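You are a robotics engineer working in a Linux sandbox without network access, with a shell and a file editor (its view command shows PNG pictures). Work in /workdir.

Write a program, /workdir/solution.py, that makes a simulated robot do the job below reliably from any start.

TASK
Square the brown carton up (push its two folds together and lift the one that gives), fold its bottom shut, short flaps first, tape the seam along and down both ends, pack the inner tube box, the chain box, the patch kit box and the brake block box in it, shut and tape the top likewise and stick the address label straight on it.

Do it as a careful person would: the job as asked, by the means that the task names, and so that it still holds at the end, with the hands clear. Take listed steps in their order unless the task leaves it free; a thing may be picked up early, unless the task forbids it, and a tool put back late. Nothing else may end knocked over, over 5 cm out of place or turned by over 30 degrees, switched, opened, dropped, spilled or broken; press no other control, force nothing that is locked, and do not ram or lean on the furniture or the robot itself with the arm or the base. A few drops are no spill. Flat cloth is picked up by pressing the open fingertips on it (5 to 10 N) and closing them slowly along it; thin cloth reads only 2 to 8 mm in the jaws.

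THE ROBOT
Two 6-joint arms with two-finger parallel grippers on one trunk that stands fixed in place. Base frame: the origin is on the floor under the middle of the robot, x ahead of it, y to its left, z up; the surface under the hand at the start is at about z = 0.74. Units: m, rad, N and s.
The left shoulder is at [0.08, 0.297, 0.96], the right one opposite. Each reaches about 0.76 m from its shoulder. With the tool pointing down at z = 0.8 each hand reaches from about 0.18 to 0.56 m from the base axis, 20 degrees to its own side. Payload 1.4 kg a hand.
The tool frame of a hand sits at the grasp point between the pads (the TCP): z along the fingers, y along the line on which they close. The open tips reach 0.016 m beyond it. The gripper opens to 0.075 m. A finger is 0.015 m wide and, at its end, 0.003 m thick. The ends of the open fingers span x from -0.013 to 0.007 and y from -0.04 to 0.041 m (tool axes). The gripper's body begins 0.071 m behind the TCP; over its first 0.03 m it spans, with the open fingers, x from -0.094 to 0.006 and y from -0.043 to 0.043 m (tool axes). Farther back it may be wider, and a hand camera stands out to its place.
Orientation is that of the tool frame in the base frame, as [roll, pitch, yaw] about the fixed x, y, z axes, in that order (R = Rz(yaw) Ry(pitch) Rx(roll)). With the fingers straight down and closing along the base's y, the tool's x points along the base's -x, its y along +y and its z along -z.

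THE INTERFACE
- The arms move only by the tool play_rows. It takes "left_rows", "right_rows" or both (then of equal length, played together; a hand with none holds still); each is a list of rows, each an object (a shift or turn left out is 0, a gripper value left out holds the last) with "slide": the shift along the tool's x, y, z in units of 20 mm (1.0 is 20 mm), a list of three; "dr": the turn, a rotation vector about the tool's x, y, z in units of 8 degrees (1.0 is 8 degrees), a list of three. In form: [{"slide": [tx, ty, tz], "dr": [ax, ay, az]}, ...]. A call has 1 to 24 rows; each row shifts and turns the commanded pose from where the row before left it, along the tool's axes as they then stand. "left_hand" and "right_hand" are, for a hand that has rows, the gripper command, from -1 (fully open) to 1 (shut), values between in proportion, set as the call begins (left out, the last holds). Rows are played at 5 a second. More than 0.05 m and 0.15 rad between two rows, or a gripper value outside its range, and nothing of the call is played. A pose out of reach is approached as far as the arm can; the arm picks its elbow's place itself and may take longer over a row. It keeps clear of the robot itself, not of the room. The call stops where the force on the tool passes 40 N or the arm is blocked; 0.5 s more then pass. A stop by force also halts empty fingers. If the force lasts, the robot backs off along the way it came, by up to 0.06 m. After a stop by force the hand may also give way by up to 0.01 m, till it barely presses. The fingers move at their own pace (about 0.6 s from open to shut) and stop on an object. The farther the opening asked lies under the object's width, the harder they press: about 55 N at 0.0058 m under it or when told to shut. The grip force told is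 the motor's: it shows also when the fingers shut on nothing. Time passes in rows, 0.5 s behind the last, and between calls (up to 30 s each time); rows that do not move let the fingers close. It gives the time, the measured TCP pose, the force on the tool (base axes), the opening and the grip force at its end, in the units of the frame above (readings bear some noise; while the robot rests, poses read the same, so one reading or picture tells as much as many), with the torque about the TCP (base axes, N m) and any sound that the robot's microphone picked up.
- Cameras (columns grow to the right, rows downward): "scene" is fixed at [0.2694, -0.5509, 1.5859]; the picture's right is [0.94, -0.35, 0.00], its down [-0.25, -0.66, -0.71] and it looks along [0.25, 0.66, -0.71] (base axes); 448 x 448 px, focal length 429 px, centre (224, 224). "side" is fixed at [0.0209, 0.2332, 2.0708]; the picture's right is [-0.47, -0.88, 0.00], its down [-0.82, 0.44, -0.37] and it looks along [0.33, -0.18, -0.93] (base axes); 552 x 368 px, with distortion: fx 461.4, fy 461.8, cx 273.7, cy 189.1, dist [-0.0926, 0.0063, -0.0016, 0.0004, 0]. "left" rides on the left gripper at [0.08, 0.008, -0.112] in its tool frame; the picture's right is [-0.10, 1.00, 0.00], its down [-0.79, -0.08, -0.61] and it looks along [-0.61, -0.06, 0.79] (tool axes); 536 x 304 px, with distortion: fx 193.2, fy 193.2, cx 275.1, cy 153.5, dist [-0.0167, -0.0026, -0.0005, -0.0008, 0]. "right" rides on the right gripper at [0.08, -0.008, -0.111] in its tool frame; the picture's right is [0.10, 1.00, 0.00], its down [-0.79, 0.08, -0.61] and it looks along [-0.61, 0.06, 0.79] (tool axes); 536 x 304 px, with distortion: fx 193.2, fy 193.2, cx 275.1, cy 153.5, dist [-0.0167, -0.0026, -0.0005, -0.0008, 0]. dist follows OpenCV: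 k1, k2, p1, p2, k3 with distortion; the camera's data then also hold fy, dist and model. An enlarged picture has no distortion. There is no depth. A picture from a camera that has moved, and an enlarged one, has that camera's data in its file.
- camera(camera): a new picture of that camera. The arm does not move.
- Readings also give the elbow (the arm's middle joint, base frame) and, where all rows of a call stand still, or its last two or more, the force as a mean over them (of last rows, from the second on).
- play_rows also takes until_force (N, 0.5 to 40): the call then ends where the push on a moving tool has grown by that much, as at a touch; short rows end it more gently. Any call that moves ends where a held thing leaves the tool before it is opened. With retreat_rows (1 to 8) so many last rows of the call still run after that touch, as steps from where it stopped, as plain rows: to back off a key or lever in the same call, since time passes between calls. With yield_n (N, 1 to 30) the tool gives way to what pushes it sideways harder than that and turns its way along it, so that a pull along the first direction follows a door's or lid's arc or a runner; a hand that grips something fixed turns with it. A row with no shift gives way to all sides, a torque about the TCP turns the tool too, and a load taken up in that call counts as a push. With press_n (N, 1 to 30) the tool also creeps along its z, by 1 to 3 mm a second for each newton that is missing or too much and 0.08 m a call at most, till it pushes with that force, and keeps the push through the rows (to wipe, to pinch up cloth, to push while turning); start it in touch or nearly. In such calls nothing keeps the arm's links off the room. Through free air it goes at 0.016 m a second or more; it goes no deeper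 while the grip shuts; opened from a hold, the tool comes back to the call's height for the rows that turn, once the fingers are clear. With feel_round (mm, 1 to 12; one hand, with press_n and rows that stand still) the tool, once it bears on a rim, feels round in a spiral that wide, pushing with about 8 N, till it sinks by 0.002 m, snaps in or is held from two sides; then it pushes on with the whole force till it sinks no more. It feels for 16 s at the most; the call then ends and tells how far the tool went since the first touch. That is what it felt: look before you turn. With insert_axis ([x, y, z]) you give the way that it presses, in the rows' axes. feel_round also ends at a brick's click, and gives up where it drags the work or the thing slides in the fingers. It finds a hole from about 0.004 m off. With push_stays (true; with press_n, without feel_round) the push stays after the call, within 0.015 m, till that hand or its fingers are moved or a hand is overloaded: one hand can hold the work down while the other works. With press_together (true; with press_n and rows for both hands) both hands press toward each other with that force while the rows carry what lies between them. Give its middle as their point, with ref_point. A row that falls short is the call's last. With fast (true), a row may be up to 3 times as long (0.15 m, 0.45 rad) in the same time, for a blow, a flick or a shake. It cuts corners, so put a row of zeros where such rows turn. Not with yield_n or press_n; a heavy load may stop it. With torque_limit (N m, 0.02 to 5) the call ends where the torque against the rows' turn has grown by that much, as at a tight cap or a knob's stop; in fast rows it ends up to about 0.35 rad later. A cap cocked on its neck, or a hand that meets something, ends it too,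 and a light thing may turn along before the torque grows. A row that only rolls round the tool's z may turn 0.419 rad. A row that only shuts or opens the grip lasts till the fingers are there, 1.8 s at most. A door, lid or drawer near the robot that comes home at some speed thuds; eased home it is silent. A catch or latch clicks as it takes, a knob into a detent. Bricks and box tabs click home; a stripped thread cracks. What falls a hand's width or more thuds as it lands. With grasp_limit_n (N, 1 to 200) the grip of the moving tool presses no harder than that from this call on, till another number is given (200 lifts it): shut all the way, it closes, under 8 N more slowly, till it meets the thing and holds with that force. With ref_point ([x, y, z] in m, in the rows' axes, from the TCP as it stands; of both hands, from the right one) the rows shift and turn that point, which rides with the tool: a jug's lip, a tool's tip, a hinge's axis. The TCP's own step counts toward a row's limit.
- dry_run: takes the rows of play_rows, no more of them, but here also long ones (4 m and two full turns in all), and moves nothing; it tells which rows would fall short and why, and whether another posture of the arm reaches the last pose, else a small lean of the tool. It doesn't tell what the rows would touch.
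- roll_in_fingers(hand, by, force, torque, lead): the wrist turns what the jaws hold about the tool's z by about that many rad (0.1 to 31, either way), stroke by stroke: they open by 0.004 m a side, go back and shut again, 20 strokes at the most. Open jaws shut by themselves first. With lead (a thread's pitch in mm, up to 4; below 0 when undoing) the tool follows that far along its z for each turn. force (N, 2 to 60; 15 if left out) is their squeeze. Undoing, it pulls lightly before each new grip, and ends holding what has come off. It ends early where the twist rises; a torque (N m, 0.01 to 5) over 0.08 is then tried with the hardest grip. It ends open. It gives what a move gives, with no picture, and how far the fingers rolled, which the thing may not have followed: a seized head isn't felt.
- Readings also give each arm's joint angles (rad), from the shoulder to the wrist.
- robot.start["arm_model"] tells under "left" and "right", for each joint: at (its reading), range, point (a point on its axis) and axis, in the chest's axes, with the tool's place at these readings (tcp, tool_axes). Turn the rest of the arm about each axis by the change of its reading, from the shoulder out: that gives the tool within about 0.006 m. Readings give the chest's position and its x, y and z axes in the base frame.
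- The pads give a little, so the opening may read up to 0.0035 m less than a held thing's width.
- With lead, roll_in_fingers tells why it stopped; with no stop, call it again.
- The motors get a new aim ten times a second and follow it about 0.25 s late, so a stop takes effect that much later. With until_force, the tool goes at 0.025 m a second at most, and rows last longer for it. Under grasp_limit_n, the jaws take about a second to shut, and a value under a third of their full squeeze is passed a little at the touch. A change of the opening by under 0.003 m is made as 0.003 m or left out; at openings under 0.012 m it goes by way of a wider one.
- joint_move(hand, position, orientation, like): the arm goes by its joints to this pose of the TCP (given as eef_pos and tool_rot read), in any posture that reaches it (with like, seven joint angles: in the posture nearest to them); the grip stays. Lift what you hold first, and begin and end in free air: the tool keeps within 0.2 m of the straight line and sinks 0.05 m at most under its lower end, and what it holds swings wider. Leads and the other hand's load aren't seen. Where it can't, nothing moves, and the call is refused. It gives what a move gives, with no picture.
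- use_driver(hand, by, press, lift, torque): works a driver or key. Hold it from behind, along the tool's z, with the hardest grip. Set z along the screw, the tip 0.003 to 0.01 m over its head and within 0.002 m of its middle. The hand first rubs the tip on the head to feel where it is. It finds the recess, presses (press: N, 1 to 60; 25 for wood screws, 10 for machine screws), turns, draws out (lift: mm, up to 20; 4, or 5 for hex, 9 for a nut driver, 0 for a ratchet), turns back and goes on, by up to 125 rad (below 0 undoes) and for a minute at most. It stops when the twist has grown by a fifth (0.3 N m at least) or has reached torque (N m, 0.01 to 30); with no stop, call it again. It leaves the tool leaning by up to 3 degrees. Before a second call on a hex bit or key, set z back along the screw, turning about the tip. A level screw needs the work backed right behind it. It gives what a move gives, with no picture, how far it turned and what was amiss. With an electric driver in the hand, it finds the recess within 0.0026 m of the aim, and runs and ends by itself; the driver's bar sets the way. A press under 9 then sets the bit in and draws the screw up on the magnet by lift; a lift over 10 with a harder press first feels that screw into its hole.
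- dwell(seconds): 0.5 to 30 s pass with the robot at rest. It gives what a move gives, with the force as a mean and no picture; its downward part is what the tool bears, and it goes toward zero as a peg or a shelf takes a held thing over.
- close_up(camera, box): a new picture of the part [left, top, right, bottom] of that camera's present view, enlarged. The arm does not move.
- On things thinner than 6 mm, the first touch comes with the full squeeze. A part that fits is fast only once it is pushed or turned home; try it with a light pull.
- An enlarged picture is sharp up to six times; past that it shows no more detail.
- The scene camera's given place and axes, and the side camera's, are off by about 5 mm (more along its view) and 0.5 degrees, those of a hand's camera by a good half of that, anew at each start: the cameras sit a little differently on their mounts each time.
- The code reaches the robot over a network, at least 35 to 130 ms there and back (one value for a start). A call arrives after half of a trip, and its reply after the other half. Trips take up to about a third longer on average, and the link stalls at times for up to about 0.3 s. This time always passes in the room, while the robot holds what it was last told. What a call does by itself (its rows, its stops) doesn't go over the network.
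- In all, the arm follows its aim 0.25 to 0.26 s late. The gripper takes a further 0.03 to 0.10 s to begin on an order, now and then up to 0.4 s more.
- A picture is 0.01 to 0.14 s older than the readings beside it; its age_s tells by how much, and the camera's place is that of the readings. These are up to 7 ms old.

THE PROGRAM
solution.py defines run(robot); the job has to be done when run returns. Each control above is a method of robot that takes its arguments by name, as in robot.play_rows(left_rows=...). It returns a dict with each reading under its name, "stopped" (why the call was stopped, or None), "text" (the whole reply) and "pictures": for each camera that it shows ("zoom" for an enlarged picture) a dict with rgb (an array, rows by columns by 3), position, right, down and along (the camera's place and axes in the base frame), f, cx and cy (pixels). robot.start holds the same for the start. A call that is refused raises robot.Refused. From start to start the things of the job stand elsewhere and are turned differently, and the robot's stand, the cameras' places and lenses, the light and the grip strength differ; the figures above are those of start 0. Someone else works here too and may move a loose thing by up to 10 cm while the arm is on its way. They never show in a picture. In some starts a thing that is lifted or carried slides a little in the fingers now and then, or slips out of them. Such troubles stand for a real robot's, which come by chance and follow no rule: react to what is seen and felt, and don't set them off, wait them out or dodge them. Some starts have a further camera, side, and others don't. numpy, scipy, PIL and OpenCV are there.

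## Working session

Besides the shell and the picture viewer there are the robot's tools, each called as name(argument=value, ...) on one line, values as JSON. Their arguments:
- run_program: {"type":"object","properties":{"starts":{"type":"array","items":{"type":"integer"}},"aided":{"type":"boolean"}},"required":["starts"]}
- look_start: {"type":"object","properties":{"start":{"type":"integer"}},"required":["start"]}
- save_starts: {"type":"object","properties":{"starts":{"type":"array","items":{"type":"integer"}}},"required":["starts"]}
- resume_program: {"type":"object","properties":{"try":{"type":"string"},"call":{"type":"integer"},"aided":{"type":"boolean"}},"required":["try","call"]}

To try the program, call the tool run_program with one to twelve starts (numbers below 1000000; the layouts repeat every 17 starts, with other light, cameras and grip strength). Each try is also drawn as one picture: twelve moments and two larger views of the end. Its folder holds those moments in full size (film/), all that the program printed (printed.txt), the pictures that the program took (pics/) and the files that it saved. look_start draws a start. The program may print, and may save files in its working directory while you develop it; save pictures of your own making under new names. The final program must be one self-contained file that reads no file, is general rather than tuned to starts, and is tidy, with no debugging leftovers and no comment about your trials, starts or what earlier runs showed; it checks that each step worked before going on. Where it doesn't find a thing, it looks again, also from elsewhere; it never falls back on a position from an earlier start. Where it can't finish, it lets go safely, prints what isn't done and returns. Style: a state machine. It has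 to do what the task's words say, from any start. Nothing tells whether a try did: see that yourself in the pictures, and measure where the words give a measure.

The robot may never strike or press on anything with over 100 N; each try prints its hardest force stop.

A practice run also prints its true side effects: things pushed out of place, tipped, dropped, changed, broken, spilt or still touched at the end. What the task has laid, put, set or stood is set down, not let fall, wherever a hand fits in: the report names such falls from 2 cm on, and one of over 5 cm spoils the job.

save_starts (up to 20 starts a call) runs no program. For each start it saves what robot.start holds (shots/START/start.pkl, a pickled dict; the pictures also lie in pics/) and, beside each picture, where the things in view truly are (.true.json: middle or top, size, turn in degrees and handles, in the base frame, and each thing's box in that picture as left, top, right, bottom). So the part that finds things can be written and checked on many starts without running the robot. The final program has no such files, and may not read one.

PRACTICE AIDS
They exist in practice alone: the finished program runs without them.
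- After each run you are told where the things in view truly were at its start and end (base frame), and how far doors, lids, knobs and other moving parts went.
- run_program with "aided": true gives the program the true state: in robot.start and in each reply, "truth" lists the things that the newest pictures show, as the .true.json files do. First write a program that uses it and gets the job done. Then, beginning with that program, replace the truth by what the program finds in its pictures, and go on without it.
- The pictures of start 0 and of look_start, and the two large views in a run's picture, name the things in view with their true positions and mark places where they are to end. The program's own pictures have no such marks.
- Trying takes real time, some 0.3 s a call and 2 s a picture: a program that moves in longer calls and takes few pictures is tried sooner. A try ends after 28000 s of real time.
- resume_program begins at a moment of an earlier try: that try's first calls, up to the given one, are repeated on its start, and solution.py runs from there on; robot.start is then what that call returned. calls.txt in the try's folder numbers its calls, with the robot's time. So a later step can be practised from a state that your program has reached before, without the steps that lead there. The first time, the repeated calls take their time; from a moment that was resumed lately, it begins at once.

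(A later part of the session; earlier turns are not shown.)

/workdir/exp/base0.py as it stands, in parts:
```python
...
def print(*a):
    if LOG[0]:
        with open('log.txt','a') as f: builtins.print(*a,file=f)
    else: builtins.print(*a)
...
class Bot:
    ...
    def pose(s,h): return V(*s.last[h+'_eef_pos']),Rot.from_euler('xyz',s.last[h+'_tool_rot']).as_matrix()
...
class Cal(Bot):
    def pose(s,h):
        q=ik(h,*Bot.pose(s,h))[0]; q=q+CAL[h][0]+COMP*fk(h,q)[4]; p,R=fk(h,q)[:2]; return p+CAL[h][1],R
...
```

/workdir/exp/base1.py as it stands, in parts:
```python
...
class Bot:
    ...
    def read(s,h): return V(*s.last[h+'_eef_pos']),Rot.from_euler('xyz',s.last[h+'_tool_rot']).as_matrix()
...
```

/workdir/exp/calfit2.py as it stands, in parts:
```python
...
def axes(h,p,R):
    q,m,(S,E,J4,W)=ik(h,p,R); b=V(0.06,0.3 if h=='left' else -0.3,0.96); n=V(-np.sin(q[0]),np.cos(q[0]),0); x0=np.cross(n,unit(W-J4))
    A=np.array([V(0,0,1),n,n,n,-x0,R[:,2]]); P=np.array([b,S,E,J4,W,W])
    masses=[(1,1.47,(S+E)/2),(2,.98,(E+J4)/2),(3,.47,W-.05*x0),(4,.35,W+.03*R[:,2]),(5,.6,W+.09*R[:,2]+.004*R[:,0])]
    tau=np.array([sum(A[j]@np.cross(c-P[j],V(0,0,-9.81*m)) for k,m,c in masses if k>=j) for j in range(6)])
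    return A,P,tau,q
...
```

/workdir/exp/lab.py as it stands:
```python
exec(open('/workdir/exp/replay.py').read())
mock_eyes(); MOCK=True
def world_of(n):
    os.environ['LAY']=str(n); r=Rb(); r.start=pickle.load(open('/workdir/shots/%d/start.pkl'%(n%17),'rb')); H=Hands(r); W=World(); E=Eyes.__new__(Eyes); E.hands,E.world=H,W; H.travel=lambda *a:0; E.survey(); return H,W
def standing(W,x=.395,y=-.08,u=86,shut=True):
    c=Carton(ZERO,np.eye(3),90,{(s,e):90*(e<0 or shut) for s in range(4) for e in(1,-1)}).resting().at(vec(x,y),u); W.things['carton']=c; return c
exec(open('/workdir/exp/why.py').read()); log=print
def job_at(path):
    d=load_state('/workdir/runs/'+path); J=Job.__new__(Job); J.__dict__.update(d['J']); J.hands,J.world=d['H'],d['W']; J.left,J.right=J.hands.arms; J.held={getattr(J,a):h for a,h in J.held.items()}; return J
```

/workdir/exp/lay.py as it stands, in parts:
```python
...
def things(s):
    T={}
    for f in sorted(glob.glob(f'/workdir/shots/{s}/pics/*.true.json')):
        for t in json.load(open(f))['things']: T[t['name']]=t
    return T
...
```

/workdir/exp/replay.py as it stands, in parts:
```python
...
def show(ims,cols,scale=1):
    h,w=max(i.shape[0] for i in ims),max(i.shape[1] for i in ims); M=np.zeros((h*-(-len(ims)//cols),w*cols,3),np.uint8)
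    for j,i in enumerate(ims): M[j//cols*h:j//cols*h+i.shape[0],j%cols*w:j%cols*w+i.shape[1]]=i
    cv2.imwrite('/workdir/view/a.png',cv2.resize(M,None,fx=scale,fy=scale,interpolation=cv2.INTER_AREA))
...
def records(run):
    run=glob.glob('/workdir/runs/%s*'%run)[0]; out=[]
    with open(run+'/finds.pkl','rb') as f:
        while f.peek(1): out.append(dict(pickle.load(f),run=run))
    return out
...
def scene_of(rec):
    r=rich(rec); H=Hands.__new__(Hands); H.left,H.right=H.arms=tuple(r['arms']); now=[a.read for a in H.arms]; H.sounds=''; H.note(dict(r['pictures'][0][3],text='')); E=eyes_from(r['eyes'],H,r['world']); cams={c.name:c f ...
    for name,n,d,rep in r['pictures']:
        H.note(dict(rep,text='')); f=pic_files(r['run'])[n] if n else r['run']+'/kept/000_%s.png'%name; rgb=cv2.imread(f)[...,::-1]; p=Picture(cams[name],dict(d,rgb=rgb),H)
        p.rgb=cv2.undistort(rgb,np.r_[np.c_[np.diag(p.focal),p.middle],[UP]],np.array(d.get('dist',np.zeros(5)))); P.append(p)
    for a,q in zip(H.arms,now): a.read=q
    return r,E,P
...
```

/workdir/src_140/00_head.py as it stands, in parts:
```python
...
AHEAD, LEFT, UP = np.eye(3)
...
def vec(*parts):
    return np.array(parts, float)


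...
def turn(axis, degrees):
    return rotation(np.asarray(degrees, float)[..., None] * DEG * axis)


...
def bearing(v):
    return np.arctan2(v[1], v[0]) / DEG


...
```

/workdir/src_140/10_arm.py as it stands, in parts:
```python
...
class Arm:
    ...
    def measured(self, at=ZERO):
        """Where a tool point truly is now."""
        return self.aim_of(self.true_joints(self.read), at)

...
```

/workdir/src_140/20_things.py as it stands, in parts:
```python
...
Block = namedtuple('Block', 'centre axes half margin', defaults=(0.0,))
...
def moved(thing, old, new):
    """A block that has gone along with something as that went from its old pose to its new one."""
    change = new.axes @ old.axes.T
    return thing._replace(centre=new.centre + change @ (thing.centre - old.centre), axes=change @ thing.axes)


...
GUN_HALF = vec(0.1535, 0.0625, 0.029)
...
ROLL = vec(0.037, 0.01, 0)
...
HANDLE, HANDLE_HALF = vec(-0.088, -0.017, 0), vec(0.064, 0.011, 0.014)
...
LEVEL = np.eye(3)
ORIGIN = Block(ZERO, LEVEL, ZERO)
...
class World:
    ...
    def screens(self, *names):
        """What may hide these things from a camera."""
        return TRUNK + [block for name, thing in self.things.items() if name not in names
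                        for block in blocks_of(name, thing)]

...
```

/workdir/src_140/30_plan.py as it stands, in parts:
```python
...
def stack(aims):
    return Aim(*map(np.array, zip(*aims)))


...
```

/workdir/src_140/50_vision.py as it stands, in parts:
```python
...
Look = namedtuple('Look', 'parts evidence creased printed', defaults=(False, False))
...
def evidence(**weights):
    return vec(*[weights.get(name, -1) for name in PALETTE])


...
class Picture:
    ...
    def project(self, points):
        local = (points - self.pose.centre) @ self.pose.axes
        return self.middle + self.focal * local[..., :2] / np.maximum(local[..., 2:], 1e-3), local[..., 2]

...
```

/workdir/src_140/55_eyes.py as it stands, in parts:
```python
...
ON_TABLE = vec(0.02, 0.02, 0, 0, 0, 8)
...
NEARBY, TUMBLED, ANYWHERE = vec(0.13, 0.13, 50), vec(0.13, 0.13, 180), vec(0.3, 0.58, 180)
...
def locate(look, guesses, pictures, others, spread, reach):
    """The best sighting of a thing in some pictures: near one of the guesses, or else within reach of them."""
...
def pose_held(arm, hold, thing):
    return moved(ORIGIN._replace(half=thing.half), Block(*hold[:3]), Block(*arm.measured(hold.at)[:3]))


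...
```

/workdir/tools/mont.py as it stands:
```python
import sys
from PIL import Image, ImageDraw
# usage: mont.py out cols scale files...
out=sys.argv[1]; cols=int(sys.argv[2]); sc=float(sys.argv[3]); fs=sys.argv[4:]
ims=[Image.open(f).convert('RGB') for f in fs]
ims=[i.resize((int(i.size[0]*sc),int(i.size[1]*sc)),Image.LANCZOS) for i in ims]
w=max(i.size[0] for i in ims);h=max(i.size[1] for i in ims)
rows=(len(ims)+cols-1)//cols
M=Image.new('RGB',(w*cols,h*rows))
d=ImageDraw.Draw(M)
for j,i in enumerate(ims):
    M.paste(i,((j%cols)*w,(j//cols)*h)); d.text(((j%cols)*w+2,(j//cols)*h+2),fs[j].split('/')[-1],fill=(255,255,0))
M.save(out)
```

```bash
cd /workdir; sed -n 335,500p src/35_holds.py; cat src/10_arm.py
```

```text
    point = lid.centre + np.c_[along, -across] @ lid.axes[:, :2].T
    cost = 3 * np.abs(along - 0.02) + 2 * (1 + STEEP[index, 2, 2])
    return choose(arm, [Stage(touch_aims(point + above * UP, -UP, STEEP[index], force), world.around(), cost, others)
                        for above, force in ((0.025, 0), (0, 13))], 0, rigid=True)


def gun_hold(lean, flipped):
    """A hold on the gun's handle, in the gun's frame; flipped, the hand camera looks over the roll."""
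    along = -0.06 if flipped else 0.001 * lean - 0.082
    return Aim(vec(along, HANDLE[1], -0.002), turn(LEFT, -lean) @ DOWN @ turn(UP, 180 * flipped))


def roller_aim(hold, lid, along, height, slope, ahead=0.0, up=0.0):
    """The gun's roller at a place in the seam's plane, with the gun sloping down to it from its handle."""
    axes = axes_from(LEFT, -vec(np.cos(slope * DEG), 0, np.sin(slope * DEG))) @ hold.axes
    return placed(Aim(vec(along, 0, height), axes, (ROLLER - hold.point) @ hold.axes, vec(ahead, 0, up)), lid)


# Places of the roller, as (along the seam, over the lid, slope of the gun, push along the seam, push upward).
WALL_RUN, WALL_DEPTH = LENGTH / 2 + BOARD + ROLLER_RADIUS, 0.045
FAR_DEPTH = 0.06    # the tape ends up to two centimetres behind the roller
TAPE_BEFORE = (-WALL_RUN - 0.02, -WALL_DEPTH, 79, 0, 0)
TAPE_UP = [(-WALL_RUN, -WALL_DEPTH, 79, 0, 0), (-WALL_RUN, -WALL_DEPTH, 79, 4, 0), (-WALL_RUN, -0.02, 79, 4, 0)]
TAPE_CLIMB = [(-WALL_RUN + 0.8 * rise, rise - 0.003, 79, 2.5, 0) for rise in np.arange(0, 0.035, 0.006)]
TAPE_OVER = [(-0.108, ROLLER_RADIUS, 79, 1.5, -4), (-0.015, ROLLER_RADIUS, 92, 1, -4.5)]
TAPE_BACK = [(-0.015, 0.035, 92, 0, 0), (-WALL_RUN - 0.02, 0.035, 79, 0, 0)]
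TAPE_OFF = [(WALL_RUN + 0.012, -0.05, 42, 0, 0), (WALL_RUN + 0.045, -0.02, 56, 0, 0),
            (WALL_RUN + 0.05, 0.045, 60, 0, 0)]


def tape_along(slope):
    return [(0.03, ROLLER_RADIUS, 70, 1, -4.5), (0.06, ROLLER_RADIUS, 45, 1, -4.5),
            (0.085, ROLLER_RADIUS, slope, 0.5, -4)]


def tape_to_edge(slope):
    return [(along, ROLLER_RADIUS, slope, 0.5, -4) for along in (0.062, 0.108)]


def tape_round(slope, beyond=0.008):
    return [(0.122, 0.0085, slope, 0, -1), (WALL_RUN + beyond, 0.003, slope, 0, 0),
            (WALL_RUN + beyond, -0.015, slope, 0, 0)]


def tape_down(slope):
    return [(WALL_RUN, -0.015, slope, -4, 0), (WALL_RUN, -FAR_DEPTH, slope + 6, -4, -0.5),
            (WALL_RUN, -FAR_DEPTH, slope + 6, 0, 0)]


def tape_braced(slope):
    """The places that the roller goes through while the left hand braces the carton."""
    return tape_to_edge(slope) + tape_round(slope) + tape_down(slope)


def with_gun(arm, hold):
    loaded = copy(arm)
    loaded.load(hold, GUN_SPHERES, GUN_WEIGHT, ROLL)
    loaded.opening = 0.02
    return loaded


def taping_plan(world, left, right, lid, holds):
    """A hold on the gun and its slope at the far wall, low enough for the left arm to reach over it."""
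    options, blocks = [], world.around()
    for hold in holds:
        loaded = with_gun(right, hold)
        start = way_cost(loaded, [roller_aim(hold, lid, *place)
                                  for place in [TAPE_BEFORE] + TAPE_UP + TAPE_CLIMB[:4] + TAPE_OVER], blocks)
        for slope in range(-10, 36, 5) if start < UNFIT else (20,):
            way = [roller_aim(hold, lid, *place) for place in tape_along(slope) + tape_braced(slope) + TAPE_OFF]
            options.append(((hold, slope, swept(loaded, way[3:-3])),
                            start + way_cost(loaded, way, blocks) + 0.02 * abs(slope)))
    return search(options, lambda option: (option[:2], brace_plan(world, left, lid, option[2])[1]), 2.5)


TAPING_HOLDS = [gun_hold(lean, True) for lean in range(-12, 13, 3)]
GUN_HOLDS = [gun_hold(lean, False) for lean in (0, 10, 20, 30, 40)] + TAPING_HOLDS
GUN_JAWS = 0.055


def grasp_costs(arm, holds, thing, blocks, opening):
    """The cost of each hold on a thing that lies on the table, with the way down to it."""
    return np.max([posture_costs(arm, Stage(shifted(placed(holds, thing), above * UP), blocks), opening)[1]
                   for above in (0, 0.07)], 0)


def gun_costs(world, arm, gun, holds):
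    return grasp_costs(arm, stack(holds), gun, world.all_but('gun'), GUN_JAWS)


def gun_aside(world, arm, gun):
    """A place for the gun well to the right and across the arm, where it can be gripped the other way round."""
    here, options = gun_costs(world, arm, gun, GUN_HOLDS), []
    for distance, direction, across in zip(*grid(np.arange(0.33, 0.5, 0.03), range(-70, -10, 5), (70, 82, 94))):
        axes = turn(UP, direction + across)
        centre = arm.base + distance * heading(direction) - axes @ HANDLE
        place = gun._replace(centre=vec(*centre[:2], gun.centre[2]), axes=axes)
        centres, radii = place.centre + GUN_SPHERES[:, :3] @ axes.T, GUN_SPHERES[:, 3]
        if centres[:, 0].min() > world.table_edge + 0.02 and clearance(centres, radii, world.all_but('gun')) > 0.025:
            cost = np.min(here + gun_costs(world, arm, place, GUN_HOLDS))
            cost += gun_costs(world, arm, place, TAPING_HOLDS).mean()
            options.append((place, cost + 60 * max(centres[:, 1].max() + 0.54, 0) + 3 * apart(place, gun)))
    return best_of(options or [(gun, 0)], 'lay the gun ready')


def box_holds(half):
    """Holds on a box, in its own frame, with the camera on either side."""
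    lean, along, about = grid(np.arange(-40, 41, 4), np.linspace(-1, 1, 5) * (half[0] / 3 + 0.002), (0, 180))
    return Aim(np.outer(along, AHEAD) + (half[2] - 0.017) * UP, turn(UP, about) @ turn(LEFT, lean) @ DOWN, TIP)


def jaws_for(box):
    return min(OPEN, 2 * max(box.half[1:]) + 0.024)


def hold_costs(arm, box, blocks):
    """The cost of each hold on a box that lies on the table."""
    holds = box_holds(box.half)
    return 40 * np.abs(holds.point[:, 0]) + grasp_costs(arm, holds, box, blocks, jaws_for(box))


def way_in(arm, laid, floor):
    """Aims that bring a held box from over the standing flaps down to where it is laid."""
    def at_height(height):
        return shifted(laid, (TABLE + height - laid.point[..., 2:]) * UP)

    return [shifted(at_height(0.225), 0.05 * arm.side * floor.axes[:, 0]), at_height(0.15),
            shifted(laid, FEEL_FROM * UP), laid]


def slot_costs(world, arm, carton, name, holds=None, brush=0.0):
    """For each hold on a box, the cost of laying it in its place, if the hand may brush the carton by so much."""
    slot, names, arm = world.slots[name], list(SLOTS), copy(arm)
    holds = holds or box_holds(slot.half)
    arm.unload()
    about = turn(UP, 180 * (holds.axes[:, 0, 0] * arm.side < 0))
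    laid = placed(Aim(slot.centre + dot(about, holds.point[:, None]), about @ holds.axes, TIP), carton.floor())
    blocks = world.all_but('carton', *names) + [block._replace(margin=-brush) for block in carton.blocks()]
    blocks += [moved(world.slots[k], ORIGIN, carton.floor()) for k in names[:names.index(name)]]
    return 2 * np.max([posture_costs(arm, Stage(aims, blocks), 2 * slot.half[1] + 0.008)[1]
                       for aims in way_in(arm, laid, carton.floor())], 0)


def packer_of(arms, name):
    """Between the standing flaps a hand fits only when it leans, so each hand packs the far half of the carton."""
    return arms[int(SLOTS[name].centre[0] > 0)]


def pack_plan(world, arms, name):
    """The arm and the hold to take a box with; and a better place on the table, if it cannot go straight in."""
    box, packer, blocks = world.things[name], packer_of(arms, name), [TABLE_TOP] + world.all_but(name)
    inside, here = slot_costs(world, packer, world.carton, name), {arm: hold_costs(arm, box, blocks) for arm in arms}
    options = [(packer, None, here[packer] + inside)]
    for x, y, course in zip(*grid(np.arange(0.24, 0.5, 0.04), np.arange(0.08, 0.34, 0.04), range(0, 180, 30))):
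        pose = box._replace(centre=vec(x, y, box.centre[2]), axes=turn(UP, course))
        if (options[0][2].min() > 10 and x > world.table_edge + 0.06
                and clearance(corners_of(pose), 0, blocks[1:]) > 0.02):
            after = 6 + np.min(hold_costs(packer, pose, blocks) + inside)
            options += [(arm, way_round, after + here[arm] + hold_costs(arm, way_round, blocks))
                        for arm in arms if after + here[arm].min() < min(option[2].min() for option in options)
                        for way_round in (pose, pose._replace(axes=turn(UP, course + 180)))]
    arm, place, costs = min(options, key=lambda option: option[2].min())
    return (arm, pick(box_holds(box.half), costs.argmin()), place), costs.min()


def fetch_plan(world, arms, arm, name):
# ---------------------------------------------------------------- arm geometry

LOWER = vec(-2.58, -1.536, 0.035, -1.536, -1.536, -2.059)
UPPER = vec(2.58, 2.059, 3.054, 1.536, 1.536, 2.059)
UPPER_ARM, FOREARM, ELBOW_SET, WRIST_LINK = 0.264, 0.2523, 0.2402, 0.0741
WRIST_TO_TCP = vec(0.044, 0, 0.1662)
STIFFNESS = vec(250, 200, 200, 10, 11, 10)           # of the servos, N m / rad
SAG = vec(0, 0.0004, 0.0014, 0.006, 0.006, 0)        # give that the motors cannot read, rad / N m
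LEAD = vec(0.1, 0.25, 0.2, 0.9, 0.7, 0.7) * DEG      # command ahead of a moving joint, for friction
LEVERS = vec(0.4, 0.4, 0.4, 0.2, 0.2, 0.1)           # about how far each joint moves the hand, m / rad
OPEN = 0.075
TIP = vec(0, 0, 0.016)
TIP_CORNERS = np.array([[x, y, 0.016] for x in (0.006, -0.010) for y in (-0.003, 0.003)])

# Spheres (x, y, z, radius) that fill the hand, in tool axes; a finger's y counts from its pad.
FINGER_SPHERES = np.array([
    [0.002, 0.004, -0.004, 0.005], [-0.022, 0.003, -0.004, 0.005],
    [-0.002, 0.009, -0.024, 0.010], [-0.025, 0.008, -0.024, 0.009], [-0.043, 0.004, -0.024, 0.006],
    [-0.006, 0.013, -0.044, 0.014], [-0.035, 0.013, -0.044, 0.014], [-0.063, 0.005, -0.044, 0.007],
    [-0.010, 0.018, -0.060, 0.018], [-0.040, 0.018, -0.060, 0.018], [-0.080, 0.008, -0.062, 0.012]])
HAND_SPHERES = np.array(
    [[x, y, -0.086, 0.019] for x in (-0.078, -0.044, -0.01) for y in (-0.026, 0.026)]
    + [[x, 0, -0.116, 0.009] for x in np.linspace(-0.002, 0.064, 7)]
    + [[-0.044, 0, z, 0.033] for z in (-0.12, -0.16)] + [[0.086, y, -0.12, 0.019] for y in (-0.014, 0.014)])
LINK_RADII = vec(0.032, 0.036, 0.05, 0.038, 0.044, 0.044, 0.044, 0.044, 0.046, 0.035, 0.035)

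Chain = namedtuple('Chain', 'position axes joint_axes joint_points')
Aim = namedtuple('Aim', 'point axes at force', defaults=(ZERO, ZERO))
Aim.__doc__ = 'The tool point `at` is to lie at `point`, and push there with `force`.'


class Arm:
    """One arm: its kinematics, how its readings are off, and what it was last told."""

    def __init__(self, name):
        self.name = name
        self.side = 1 if name == 'left' else -1
        self.base = vec(0.06, 0.3 * self.side, 0.96)
        self.offset = np.zeros(6)       # true joint angles less their readings
        self.shift = np.zeros(3)        # true place of the arm less its nominal one
        self.opening = OPEN
        self.cargo = np.zeros((0, 4))   # spheres of what the hand carries, in tool axes
        self.weight = (0.0, ZERO)       # its weight and centre
        self.read = self.sent = self.wanted = self.aim = None
        self.lead = np.zeros(6)
        self.trim = np.zeros(6)

    def chain(self, q):
        """Forward kinematics of the nominal arm, for any stack of joint vectors."""
        q = np.moveaxis(q, -1, 0)[..., None]
        out = np.cos(q[0]) * AHEAD + np.sin(q[0]) * LEFT
        across = np.cross(UP, out)

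        def ray(angle):
            return out * np.sin(angle) + UP * np.cos(angle)

        shoulder = self.base + 0.02 * out
        elbow = shoulder + UPPER_ARM * ray(q[1])
        cuff = elbow + FOREARM * ray(q[1] + q[2] - ELBOW_SET)
        link = ray(q[1] + q[2] + q[3])
        wrist = cuff + WRIST_LINK * link
        under = np.cross(across, link)
        z = link * np.cos(q[4]) + across * np.sin(q[4])
        x = under * np.cos(q[5]) + np.cross(z, under) * np.sin(q[5])
        axes = np.stack([x, np.cross(z, x), z], -1)
        return Chain(wrist + axes @ WRIST_TO_TCP, axes,
                     np.stack([UP + 0 * out, across, across, across, -under, z], -2),
                     np.stack([self.base + 0 * out, shoulder, elbow, cuff, wrist, wrist], -2))

    def joints(self, position, axes):
        """Inverse kinematics of the nominal arm; out of reach, the elbow comes out straight."""
        reach = position - axes @ WRIST_TO_TCP - self.base
        out = unit(reach * vec(1, 1, 0))
        across = np.cross(UP, out)
        x, z = axes[..., 0], axes[..., 2]
        pitch = (np.arctan2(dot(z, out), z[..., 2]) + 0.5) % (2 * np.pi) - 0.5
        link = out * np.sin(pitch)[..., None] + UP * np.cos(pitch)[..., None]
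        under = np.cross(across, link)
        cuff = reach - WRIST_LINK * link
        far, high = dot(cuff, out) - 0.02, cuff[..., 2]
        bend = np.arccos(np.clip(
            (far ** 2 + high ** 2 - UPPER_ARM ** 2 - FOREARM ** 2) / (2 * UPPER_ARM * FOREARM), -1, 1))
        shoulder = np.arctan2(far, high) - np.arctan2(FOREARM * np.sin(bend), UPPER_ARM + FOREARM * np.cos(bend))
        return np.stack([np.arctan2(out[..., 1], out[..., 0]), shoulder, bend + ELBOW_SET,
                         pitch - shoulder - bend - ELBOW_SET, np.arcsin(np.clip(dot(z, across), -1, 1)),
                         np.arctan2(dot(np.cross(under, x), z), dot(under, x))], -1)

    def weight_torque(self, q):
        """The torque of the arm's own weight on each joint."""
        chain = self.chain(q)
        _, shoulder, elbow, cuff, wrist, _ = np.moveaxis(chain.joint_points, -2, 0)
        z = chain.axes[..., 2]
        centres = np.stack([shoulder, (shoulder + elbow) / 2, (elbow + cuff) / 2,
                            wrist + 0.05 * chain.joint_axes[..., 4, :], wrist + 0.03 * z, wrist + 0.09 * z], -2)
        beyond = np.triu(np.ones((6, 6))) * vec(0, 1.47, 0.98, 0.47, 0.35, 0.6) * 9.81
        moment = beyond @ centres - beyond.sum(1)[:, None] * chain.joint_points
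        return dot(chain.joint_axes, np.cross(UP, moment))

    def true_joints(self, reading):
        return reading + self.offset + SAG * self.weight_torque(reading)

    def reading_for(self, q):
        return q - self.offset - SAG * self.weight_torque(q)

    def solve(self, aim):
        return self.joints(aim.point - dot(aim.axes, aim.at[..., None, :]) - self.shift, aim.axes)

    def aim_of(self, q, at=ZERO):
        chain = self.chain(q)
        return Aim(chain.position + self.shift + chain.axes @ at, chain.axes, at)

    def raised(self):
        """The aim at which the hand is up and out of the way."""
        return self.aim_of(vec(0, -25, 80, 80, 0, 0) * DEG)

    def measured(self, at=ZERO):
        """Where a tool point truly is now."""
        return self.aim_of(self.true_joints(self.read), at)

    def levers(self, q, at):
        """Rows: how a tool point moves with each joint; also the torque of a push there."""
        chain = self.chain(q)
        point = chain.position + dot(chain.axes, at[..., None, :])
        return np.cross(chain.joint_axes, point[..., None, :] - chain.joint_points)

    def load_torque(self, q):
        return self.levers(q, self.weight[1]) @ (self.weight[0] * UP)

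    def command_for(self, aim):
        """The joint command under which the servos hold this aim, its push and the load."""
        q = self.solve(aim)
        torque = dot(self.levers(q, aim.at), aim.force[..., None, :]) + self.load_torque(q)
        return self.reading_for(q) + torque * (1 / STIFFNESS + SAG)

    def load(self, hold, spheres, weight, balance):
        """Note a thing in the hand; the hold, its spheres and its point of balance are in the thing's frame."""
        self.cargo = np.c_[(spheres[:, :3] - hold.point) @ hold.axes + hold.at, spheres[:, 3]]
        self.weight = (weight, (balance - hold.point) @ hold.axes + hold.at)

    def unload(self):
        self.cargo, self.weight = np.zeros((0, 4)), (0.0, ZERO)

    def spheres(self, q, opening=None):
        """Centres and radii of spheres that fill the arm, the hand and its cargo."""
        gap = vec(0, (self.opening if opening is None else opening) / 2, 0, 0)
        hand = np.vstack([FINGER_SPHERES + gap, (FINGER_SPHERES + gap) * vec(1, -1, 1, 1), HAND_SPHERES, self.cargo])
        chain = self.chain(q)
        _, shoulder, elbow, cuff, wrist, _ = np.moveaxis(chain.joint_points, -2, 0)
        motor = chain.joint_axes[..., 4, :]
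        knuckle = elbow + 0.09 * np.cross(unit(cuff - elbow), chain.joint_axes[..., 1, :])
        links = [wrist + 0.03 * motor, wrist + 0.067 * motor, (wrist + cuff) / 2 + 0.037 * motor]
        links += [cuff + (knuckle - cuff) * part for part in (0, 0.2, 0.4, 0.6, 0.8)]
        links += [elbow + (shoulder - elbow) * part for part in (0, 0.3, 0.6)]
        centres = chain.position[..., None, :] + hand[:, :3] @ np.swapaxes(chain.axes, -1, -2)
        return np.concatenate([centres, np.stack(links, -2)], -2) + self.shift, np.r_[hand[:, 3], LINK_RADII]


def joint_slack(command):
    """How far a joint command stays from the nearest stop or from a straight elbow."""
    return np.minimum(np.minimum(command - LOWER, UPPER - command).min(-1), command[..., 2] - ELBOW_SET - 0.2)
```

```bash
cd /workdir; sed -n 585,700p src/60_steps.py; grep -n "def agreement" -A22 src/50_vision.py; grep -n "def attend" -A14 src/50_vision.py;  grep -n "def evidence(" -A8 src/50_vision.py
```

```text
        self.hands.move({right: [shifted(aim, lid.axes @ shift, aim.force)
                                 for aim in self.rolling(*places)]}, step=0.007)
        return (right.measured(right.aim.at).point - lid.centre) @ lid.axes

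    def taping_slope(self):
        return best_of([taping_plan(self.world, *self.hands.arms, self.world.carton.lid(),
                                    [self.held[self.right].hold])],
                       'tape the seam')[1]

    def start_tape(self, track):
        """Roll up the right end wall and along half of the seam; tell by the sound whether the tape took."""
        hands, self.track = self.hands, track
        hands.move({self.right: self.rolling(TAPE_BEFORE)}, step=0.012)
        hands.settle(self.right)
        hands.listen()
        wall = self.roll(TAPE_UP)[0]
        if abs(wall + WALL_RUN) > 0.015:
            raise Trouble('the roller did not meet the end wall')
        if 'rip' not in hands.listen():
            return False
        if not any(self.roll([place])[0] > wall + 0.016 for place in TAPE_CLIMB) or self.roll(TAPE_OVER)[0] < -0.04:
            raise Trouble('the roller did not get over the edge')
        sounds = hands.listen()
        if 'rip' in sounds and 'snap' not in sounds:
            return True
        self.roll(TAPE_BACK)
        return False

    def tape(self):
        """Take the gun and start the tape, while the left hand holds the seam."""
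        hands, world, left, right = self.hands, self.world, self.left, self.right
        costs = vec(*[taping_plan(world, left, right, world.carton.lid(), [hold])[1] for hold in TAPING_HOLDS])
        askew = np.minimum(maximum_filter1d(costs, 3), TIGHT)   # a hold may come out like the one next to it
        self.take_gun(TAPING_HOLDS, costs + 0.1 * askew)
        gripped = self.held[right]
        hands.move({right: shifted(right.aim, 0.08 * UP)}, step=0.015)
        self.approach('carton', lambda carton: {right: self.rolling(TAPE_BEFORE)}, None)
        if slip_between(gripped.hold, self.check_hold(right)) > SLIP:
            raise Slip('the gun has slid in the fingers')
        self.note_held(right, *gripped)     # while nothing has slid, this is truer than what the picture tells
        self.taping_slope()
        if not any(map(self.start_tape, np.roll(TRACKS, -self.passes[world.carton.upper_end()]))):
            raise Trouble('the tape does not take')
        return self.tape_far_end

    def tape_far_end(self):
        """Roll on along the seam and down the left end wall of the braced carton, and tear the tape off."""
        hands, world, left, right = self.hands, self.world, self.left, self.right
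        carton, slope, self.seam = world.carton, self.taping_slope(), None
        hands.move({left: shifted(left.aim, ZERO)}, step=0.012)
        hands.draw_off(left, 0.03 * UP + 0.05 * carton.along(), 0.012)
        if not self.eyes.confirm(carton).is_shut():
            raise Trouble('the carton did not stay shut')
        self.stand_back(left)
        felt = np.clip(self.roll(tape_along(slope))[2] - ROLLER_RADIUS, -0.01, 0.008) * UP
        (over, brace), = self.approach('carton', lambda carton: {left: best_of([brace_plan(
            world, left, carton.lid(), swept(right, self.rolling(*tape_braced(slope))))], 'brace the carton')}, 0)

        def roll(places, shift=felt):
            """Roll with the carton braced; less hard if the robot finds its arms too close."""
            for part in (1, 0.7, 0.5, 0.3):
                with suppress(Crowded):
                    if not left.aim.force.any():
                        hands.move({left: [shifted(brace, ZERO), shifted(brace, ZERO, part * brace.force)]}, step=0.006)
                    return self.roll(places, shift)
            raise Trouble('the arms have no room beside each other')

        hands.listen()
        roll(tape_to_edge(slope)[1:])
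        if 'rip' not in hands.listen():
            roll(tape_to_edge(slope), felt - 0.005 * UP)
        roll(tape_round(slope)[:1])
        if all(roll(tape_round(slope, beyond)[1:])[2] > felt[2] for beyond in (0.008, 0.016, 0.026)):
            raise Trouble('the roller did not get over the edge')
        if roll(tape_down(slope))[2] > felt[2] - 0.03:
            raise Trouble('the roller did not get down the end wall')
        self.passes[carton.upper_end()] += 1
        with suppress(Crowded):
            hands.move({left: [shifted(brace, ZERO), over]}, step=0.01)
        self.stand_back(left)
        hands.move({right: self.rolling(*TAPE_OFF)}, step=0.015)
        self.put_down(right, self.held[right].home)
        return self.check_tape

    def check_tape(self):
        """See that the tape runs along the seam and down both end walls; else go over it again."""
        world, eyes = self.world, self.eyes
        self.stand_back(*self.hands.arms)
        carton = eyes.find('carton')
        shows = eyes.tape_shows()
        if shows[TAPE_FACES[:, 2] > 0].mean() < 0.15:
            world.things['carton'] = sprung_back(carton)
            eyes.find('carton')
            return self.step_due()
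        if not shows.all():
            if self.passes[carton.upper_end()] < len(TRACKS):
                return self.hold_seam if self.workable(carton) else self.stand_up
            self.doubts.append('taping a seam without a gap')
        self.taped.add(carton.upper_end())
        world.things['carton'] = carton.bent(range(4), 90).changed(corner=90)
        return self.return_gun if TOP in self.taped else self.lay_on_side

    # ---- packing

    def note_packed(self, name):
        del self.world.things[name]
        self.unpacked.remove(name)

    def take_box(self, name):
        """Grip a box and lift it; give the arm, and the place on the table that the box goes to, if any."""
        hands, world, half = self.hands, self.world, self.world.things[name].half
        arm = place = None

        def plan(box):
            nonlocal arm, place
            arm, hold, place = best_of([pack_plan(world, hands.arms, name)], f'pack the {name}')
164:    def agreement(self, blocks, point):
165-        """The areas within the blocks' outline that speak for and against them, as if they lay at this point."""
166-        votes = self.votes()[self.depths(self.lattice, blocks) < self.cover]
167-        depth = max(self.project(point)[1], 0.6 * norm(point - self.pose.centre))
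168-        return vec(votes[votes > 0].sum(), -votes[votes < 0].sum()) * (self.STRIDE * depth / self.focal[0]) ** 2
169-
170-    def edges_in_view(self, points, ways, blocks):
171-        """Which of the blocks' edge points show, their pixels and depths, and the directions along and across them."""
172-        pixels, depth = self.project(points)
173-        index = np.flatnonzero(self.shows(pixels, depth) & (depth < self.depths(pixels, blocks) + 0.002))
174-        along = unit(self.project(points[index] + 1e-3 * ways[index])[0] - pixels[index] + 1e-9)
175-        return index, pixels[index], depth[index], along, along[:, ::-1] * vec(1, -1)
176-
177-    def sharpness(self, flap, blocks):
178-        """By how much the lightness steps more at the free edges of a flap than it would by chance."""
179-        points, ways = edges_of([flap])
180-        free = (points - flap.centre) @ flap.axes[:, 2] > -FLAP / 4
181-        index, pixels, depth, along, across = self.edges_in_view(points[free], ways[free], blocks)
182-        if not len(index):
183-            return 0
184-        places = np.outer(np.maximum(0.005 * self.focal[0] / depth, 3.5), np.linspace(-1, 1, 7))
185-        lines = pixels[:, None] + places[..., None] * across[:, None]
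186-        light = np.mean([self.sample(self.colours[..., 2], lines + side * along[:, None])
122:    def attend(self, look, others):
123-        """Get ready to look for a thing that these other blocks may hide."""
124-        if self.shares is None:
125-            colours = self.colours - np.float32(self.camera.tint)
126-            colours[..., 2] -= np.median(np.r_[colours[np.abs(colours[..., 0] + 0.17) < 0.13][::7, 2], 4.6])
127-            colours = np.moveaxis(colours, -1, 0)
128-            gaps = np.stack([sum((weight * (part - value)) ** 2
129-                                 for part, value, weight in zip(colours, colour, (1, 1.5, 0.2)))
130-                             for colour in PALETTE.values()])
131-            likeness = (gaps + 1e-4) ** -2
132-            self.shares = np.uint8(likeness * (255 / likeness.sum(0)) + 0.5)
133-        self.image = self.outline = np.tensordot(np.float32(look.evidence / 255), self.shares, 1)
134-        if look.printed:
135-            self.outline = self.image + np.float32(0.6 / 255) * self.shares[list(PALETTE).index('white')]
136-        self.cover = np.minimum(self.arms, self.depths(self.lattice, others))
15:def evidence(**weights):
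16-    return vec(*[weights.get(name, -1) for name in PALETTE])
17-
18-
19-def colours_of(rgb):
20-    red, green, blue = np.moveaxis(np.log(cv2.GaussianBlur(np.float32(rgb), (0, 0), 0.7) + 8), -1, 0)
21-    return np.stack([red - blue, green - (red + blue) / 2, (red + green + blue) / 3], -1)
22-
23-
```

```bash
cd /workdir; grep -n "def free_place" -A16 src/35_holds.py; ls runs/141_start192/pics | awk -F_ '$1>=345 && $1<=500' | grep -v json | grep right | tr '\n' ' '; cat tools/pp.py | head -30
```

```text
520:def free_place(world, arm, name, hold, home):
521-    """A free place on the table for a held thing, as near to where it came from as can be."""
522-    def rate(place):
523-        way = [placed(hold, place), shifted(placed(hold, place), 0.07 * UP)]
524-        on_edge = place.centre[0] < min(home.centre[0], world.table_edge + 0.07)
525-        return place, UNFIT * on_edge + 3 * way_cost(arm, way, world.all_but())
526-
527-    places = [home._replace(centre=home.centre + 0.04 * vec(x, y, 0), axes=turn(UP, 25 * about) @ home.axes)
528-              for x, y, about in product(range(-4, 5), repeat=3)]
529-    return best_of([search([(place, 50 * apart(place, home)) for place in places], rate, 1, len(places))],
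530-                   f'put the {name} down')
531-
532-
533-# Places of the fingertips that hold the label, as (along the label, over it, how far the fingers point down).
534-LABEL_DOWN = [(0.027, 0.08, 25), (0.027, 0.055, 25), (0.012, 0.035, 28), (0.004, 0.018, 30), (0.002, 0.006, 33)]
535-LABEL_AWAY = [(0.002, 0.01, 33), (-0.033, 0.02, 33), (-0.1, 0.06, 33)]
536-
347_right.png 351_right.png 360_right.png 364_right.png 369_right.png 371_right.png 376_right.png 380_right.png 392_right.png 413_right.png 421_right.png 428_right.png 434_right.png 456_right.png 461_right.png 480_right.png 487_right.png 498_right.png import sys,glob,os
out=[]
for spec in sys.argv[4:]:
    r,ns=spec.split(':'); run=glob.glob('/workdir/runs/%s*'%r)[0]; d='/kept/' if os.path.exists(run+'/kept') else '/pics/'
    F=sorted((f for f in glob.glob(run+d+'*.png') if '/000_' not in f),key=lambda f:int(os.path.basename(f).split('_')[0])); N=[int(l.split()[0]) for l in open(run+'/calls.txt') if 'camera' in l or 'close_up' in l]
    D=dict(zip(N[::-1],F[::-1]))
    for part in ns.split(','):
        a,_,b=part.partition('-'); out+=[D[n] for n in range(int(a),int(b or a)+1) if n in D and any(k in D[n].split('_')[-1] for k in sys.argv[3].split(','))]
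os.system('python3 /workdir/tools/mont.py /workdir/view/a.png %s %s '%tuple(sys.argv[1:3])+' '.join(out)); print(len(out))
```

```bash
cd /workdir; P=runs/141_start192/pics; python3 tools/mont.py view/a.png 3 0.8 $P/347_right.png $P/351_right.png $P/360_right.png $P/364_right.png $P/369_right.png $P/371_right.png; grep -n "gun" runs/141_start192/printed.txt | tail -5 | cut -c1-300; ls runs/141_start192 | head -30
```

```text
4:take_stock: the gun is nowhere to be found
5:take_stock: the gun is nowhere to be found
6:take_stock: the gun is nowhere to be found
7:take_stock: the gun is nowhere to be found
8:take_stock: the gun is nowhere to be found
calls.txt
film
film.png
finds.pkl
kept
kept_film
log.txt
pics
printed.txt
solution.py
state101.pkl
state160.pkl
state185.pkl
state200.pkl
state226.pkl
state264.pkl
state279.pkl
state299.pkl
state344.pkl
state352.pkl
state447.pkl
state454.pkl
state543.pkl
state630.pkl
state68.pkl
state717.pkl
state804.pkl
state891.pkl
```

View /workdir/view/a.png

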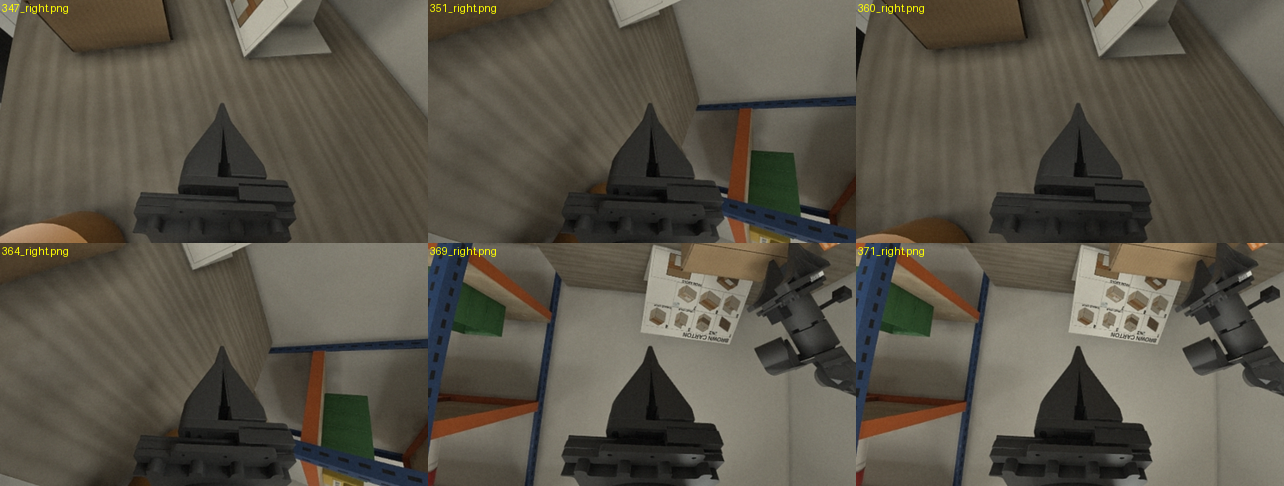

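```bash
cd /workdir; cat > exp/tum2.py <<'EOF'
exec(open('/workdir/exp/replay.py').read())
ims=[]
def reds(gun):
    hubs=[Block(ROLL-0.025*UP,turn(UP,a),vec(0.0345,0.0092,0.0002)) for a in range(0,180,30)]
    return [moved(p,ORIGIN,gun) for p in hubs+[Block(HANDLE,LEVEL,HANDLE_HALF-vec(.002,.0005,.001))]]
R=[r for r in records('141_start192') if r['name']=='gun' and r['n']>299]; print([r['n'] for r in R])
for rec in R:
    if rec['n'] not in (447,494): continue
    r,E,P=scene_of(rec)
    look=Look(reds,evidence(red=1,dark=0,white=0,tape=0,orange=0,plaster=0)); oth=E.world.screens('gun')
    s=locate(look,[Block(vec(.3,-.56,.769),turn(AHEAD,180),GUN_HALF)],P,oth,ON_TABLE,TUMBLED); g=s.thing; print(rec['n'],g.centre.round(3),bearing(g.axes[:,0]),s[1:])
    for p in P:
        u,d=p.project(g.centre)
        if d>0 and (u>-30).all() and (u<p.size+30).all():
            xs,ys=np.meshgrid(np.arange(-.17,.17,.0006),np.arange(-.09,.09,.0006)); pts=g.centre+np.stack([xs,ys,0*xs-.026],-1)@g.axes.T
            u=np.float32(p.project(pts)[0]); im=cv2.remap(p.rgb[...,::-1].copy(),u[...,0],u[...,1],cv2.INTER_CUBIC); im=cv2.convertScaleAbs(im,alpha=1.4)
            for x in range(-16,17,2):
                for y in range(-8,9,2): cv2.circle(im,(int((x/100+.17)/.0006),int((y/100+.09)/.0006)),2 if x==0 or y==0 else 1,(0,255,0),-1)
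            ims.append(im); print(((p.pose.centre-g.centre)@g.axes).round(2))
show(ims[:4],2)
EOF
OMP_NUM_THREADS=1 python3 exp/tum2.py; grep -n "def show" -A6 exp/replay.py | cut -c1-250
```

```text
[316, 328, 332, 344, 352, 383, 396, 422, 447, 454, 480, 494, 520, 543, 567, 581, 607, 630, 654, 668, 694, 717, 741, 755, 781, 804, 828, 842, 868, 891]
447 [ 0.296 -0.577  0.769] -5.373831966135322 (np.float64(0.43836448457168226), np.float64(0.3163328408712311))
[ 0.   -0.36 -0.26]
[ 0.03 -0.33 -0.19]
[-0.06 -0.22 -0.26]
[-0.02 -0.26 -0.18]
494 [ 0.289 -0.567  0.769] 128.56894570895884 (np.float64(1.427593111409486), np.float64(0.2905568394583263))
[ 0.15  0.04 -0.19]
[ 0.17  0.11 -0.26]
11:def show(ims,cols,scale=1):
12-    h,w=max(i.shape[0] for i in ims),max(i.shape[1] for i in ims); M=np.zeros((h*-(-len(ims)//cols),w*cols,3),np.uint8)
13-    for j,i in enumerate(ims): M[j//cols*h:j//cols*h+i.shape[0],j%cols*w:j%cols*w+i.shape[1]]=i
14-    cv2.imwrite('/workdir/view/a.png',cv2.resize(M,None,fx=scale,fy=scale,interpolation=cv2.INTER_AREA))
15-class Rb: pass
16-def load_survey(path):
17-    R,T,T0=pickle.load(open(path,'rb')); r=Rb(); r.start={**R[0][2],'pictures':{n:d for n,d,_ in R[:3]}}; H=Hands(r); W=World(); E=Eyes(H,W); cams={c.name:c for c in E.cameras.values()}; P=[]
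```

View /workdir/view/a.png

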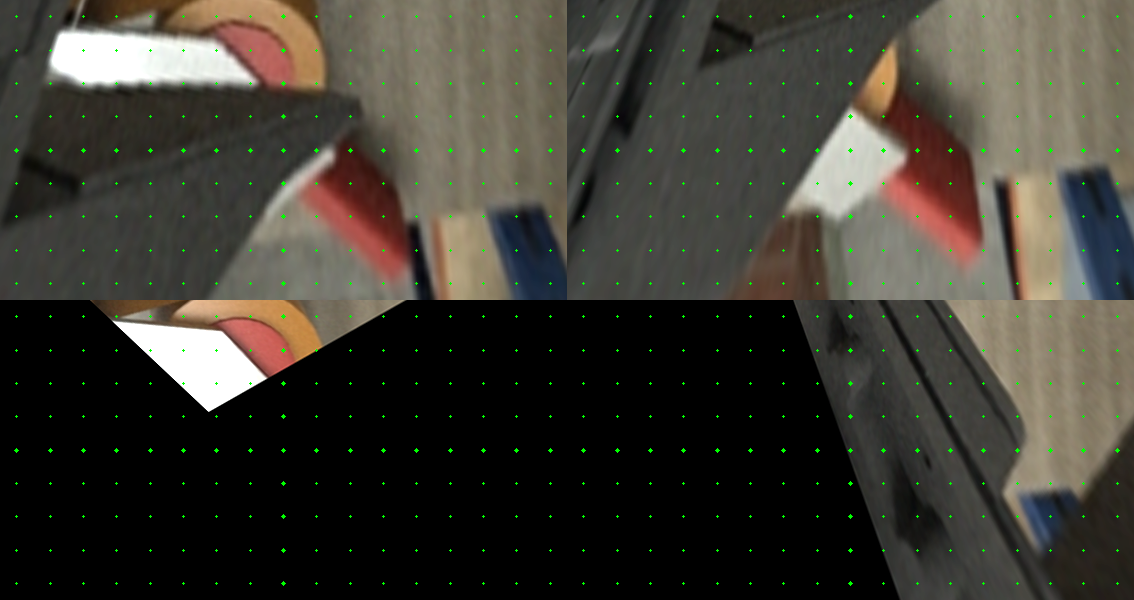

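```bash
cd /workdir; sed -i 's/not in (447,494)/not in (494,581)/' exp/tum2.py; OMP_NUM_THREADS=1 python3 exp/tum2.py | tail -6; python3 - <<'EOF'
exec(open('/workdir/exp/lab.py').read())
for p in ('141_start192/state299.pkl','141_start199/state841.pkl'):
    J=job_at(p); W=J.world; print(W.table_edge,[ (w.centre.round(3),w.margin) for w in W.walls]); print({k:(t.centre.round(3),round(bearing(t.axes[:,0]))) for k,t in W.things.items()}); print(J.right.measured().point, J.gun_home.centre, bearing(J.gun_home.axes[:,0]), J.gun_ready.centre,bearing(J.gun_ready.axes[:,0]))
    h=J.held[J.right]; g=pose_held(J.right,h.hold,h.home); print(g.centre,g.axes.round(2))
EOF
```

```text
494 [ 0.289 -0.567  0.769] 128.56894570895884 (np.float64(1.427593111409486), np.float64(0.2905568394583263))
[ 0.15  0.04 -0.19]
[ 0.17  0.11 -0.26]
581 [ 0.289 -0.567  0.769] 128.31936516030166 (np.float64(1.4279113841377846), np.float64(0.24628024543332636))
[ 0.15  0.04 -0.2 ]
[ 0.17  0.11 -0.26]
0.21500000000000027 [(array([ 0.   , -0.815,  1.   ]), 0), (array([0.   , 0.585, 1.   ]), 0.04)]
{'carton': (array([ 0.393, -0.107,  0.87 ]), 89), 'sign': (array([ 0.734, -0.132,  0.871]), 4), 'feeder': (array([0.6  , 0.231, 0.776]), -120), 'inner tube box': (array([0.326, 0.159, 0.761]), -46), 'chain box': (array([0.315, 0.293, 0.755]), 27), 'patch kit box': (array([0.44 , 0.124, 0.752]), -42), 'brake block box': (array([0.464, 0.217, 0.755]), -113), 'label': (array([0.579, 0.242, 0.815]), -30)}
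[ 0.432 -0.289  1.087] [ 0.479 -0.417  0.769] 2.2368133207683663 [ 0.389 -0.556  0.769] 19.686583089139557
[ 0.421 -0.313  1.029] [[-0.11 -0.14 -0.98]
 [-0.07 -0.99  0.15]
 [-0.99  0.08  0.1 ]]
0.16500000000000023 [(array([ 0.  , -0.76,  1.  ]), 0), (array([0.  , 0.64, 1.  ]), 0.04)]
{'carton': (array([ 0.399, -0.09 ,  0.792]), 89), 'sign': (array([ 0.701, -0.079,  0.871]), 0), 'feeder': (array([0.523, 0.27 , 0.776]), -68), 'label': (array([0.5  , 0.259, 0.815]), 22)}
[ 0.473 -0.36   1.037] [ 0.436 -0.412  0.769] -5.494012023761229 [ 0.366 -0.479  0.769] 26.068666921196684
[ 0.46  -0.37   0.976] [[-0.07 -0.36 -0.93]
 [ 0.06 -0.93  0.36]
 [-1.   -0.03  0.09]]
```

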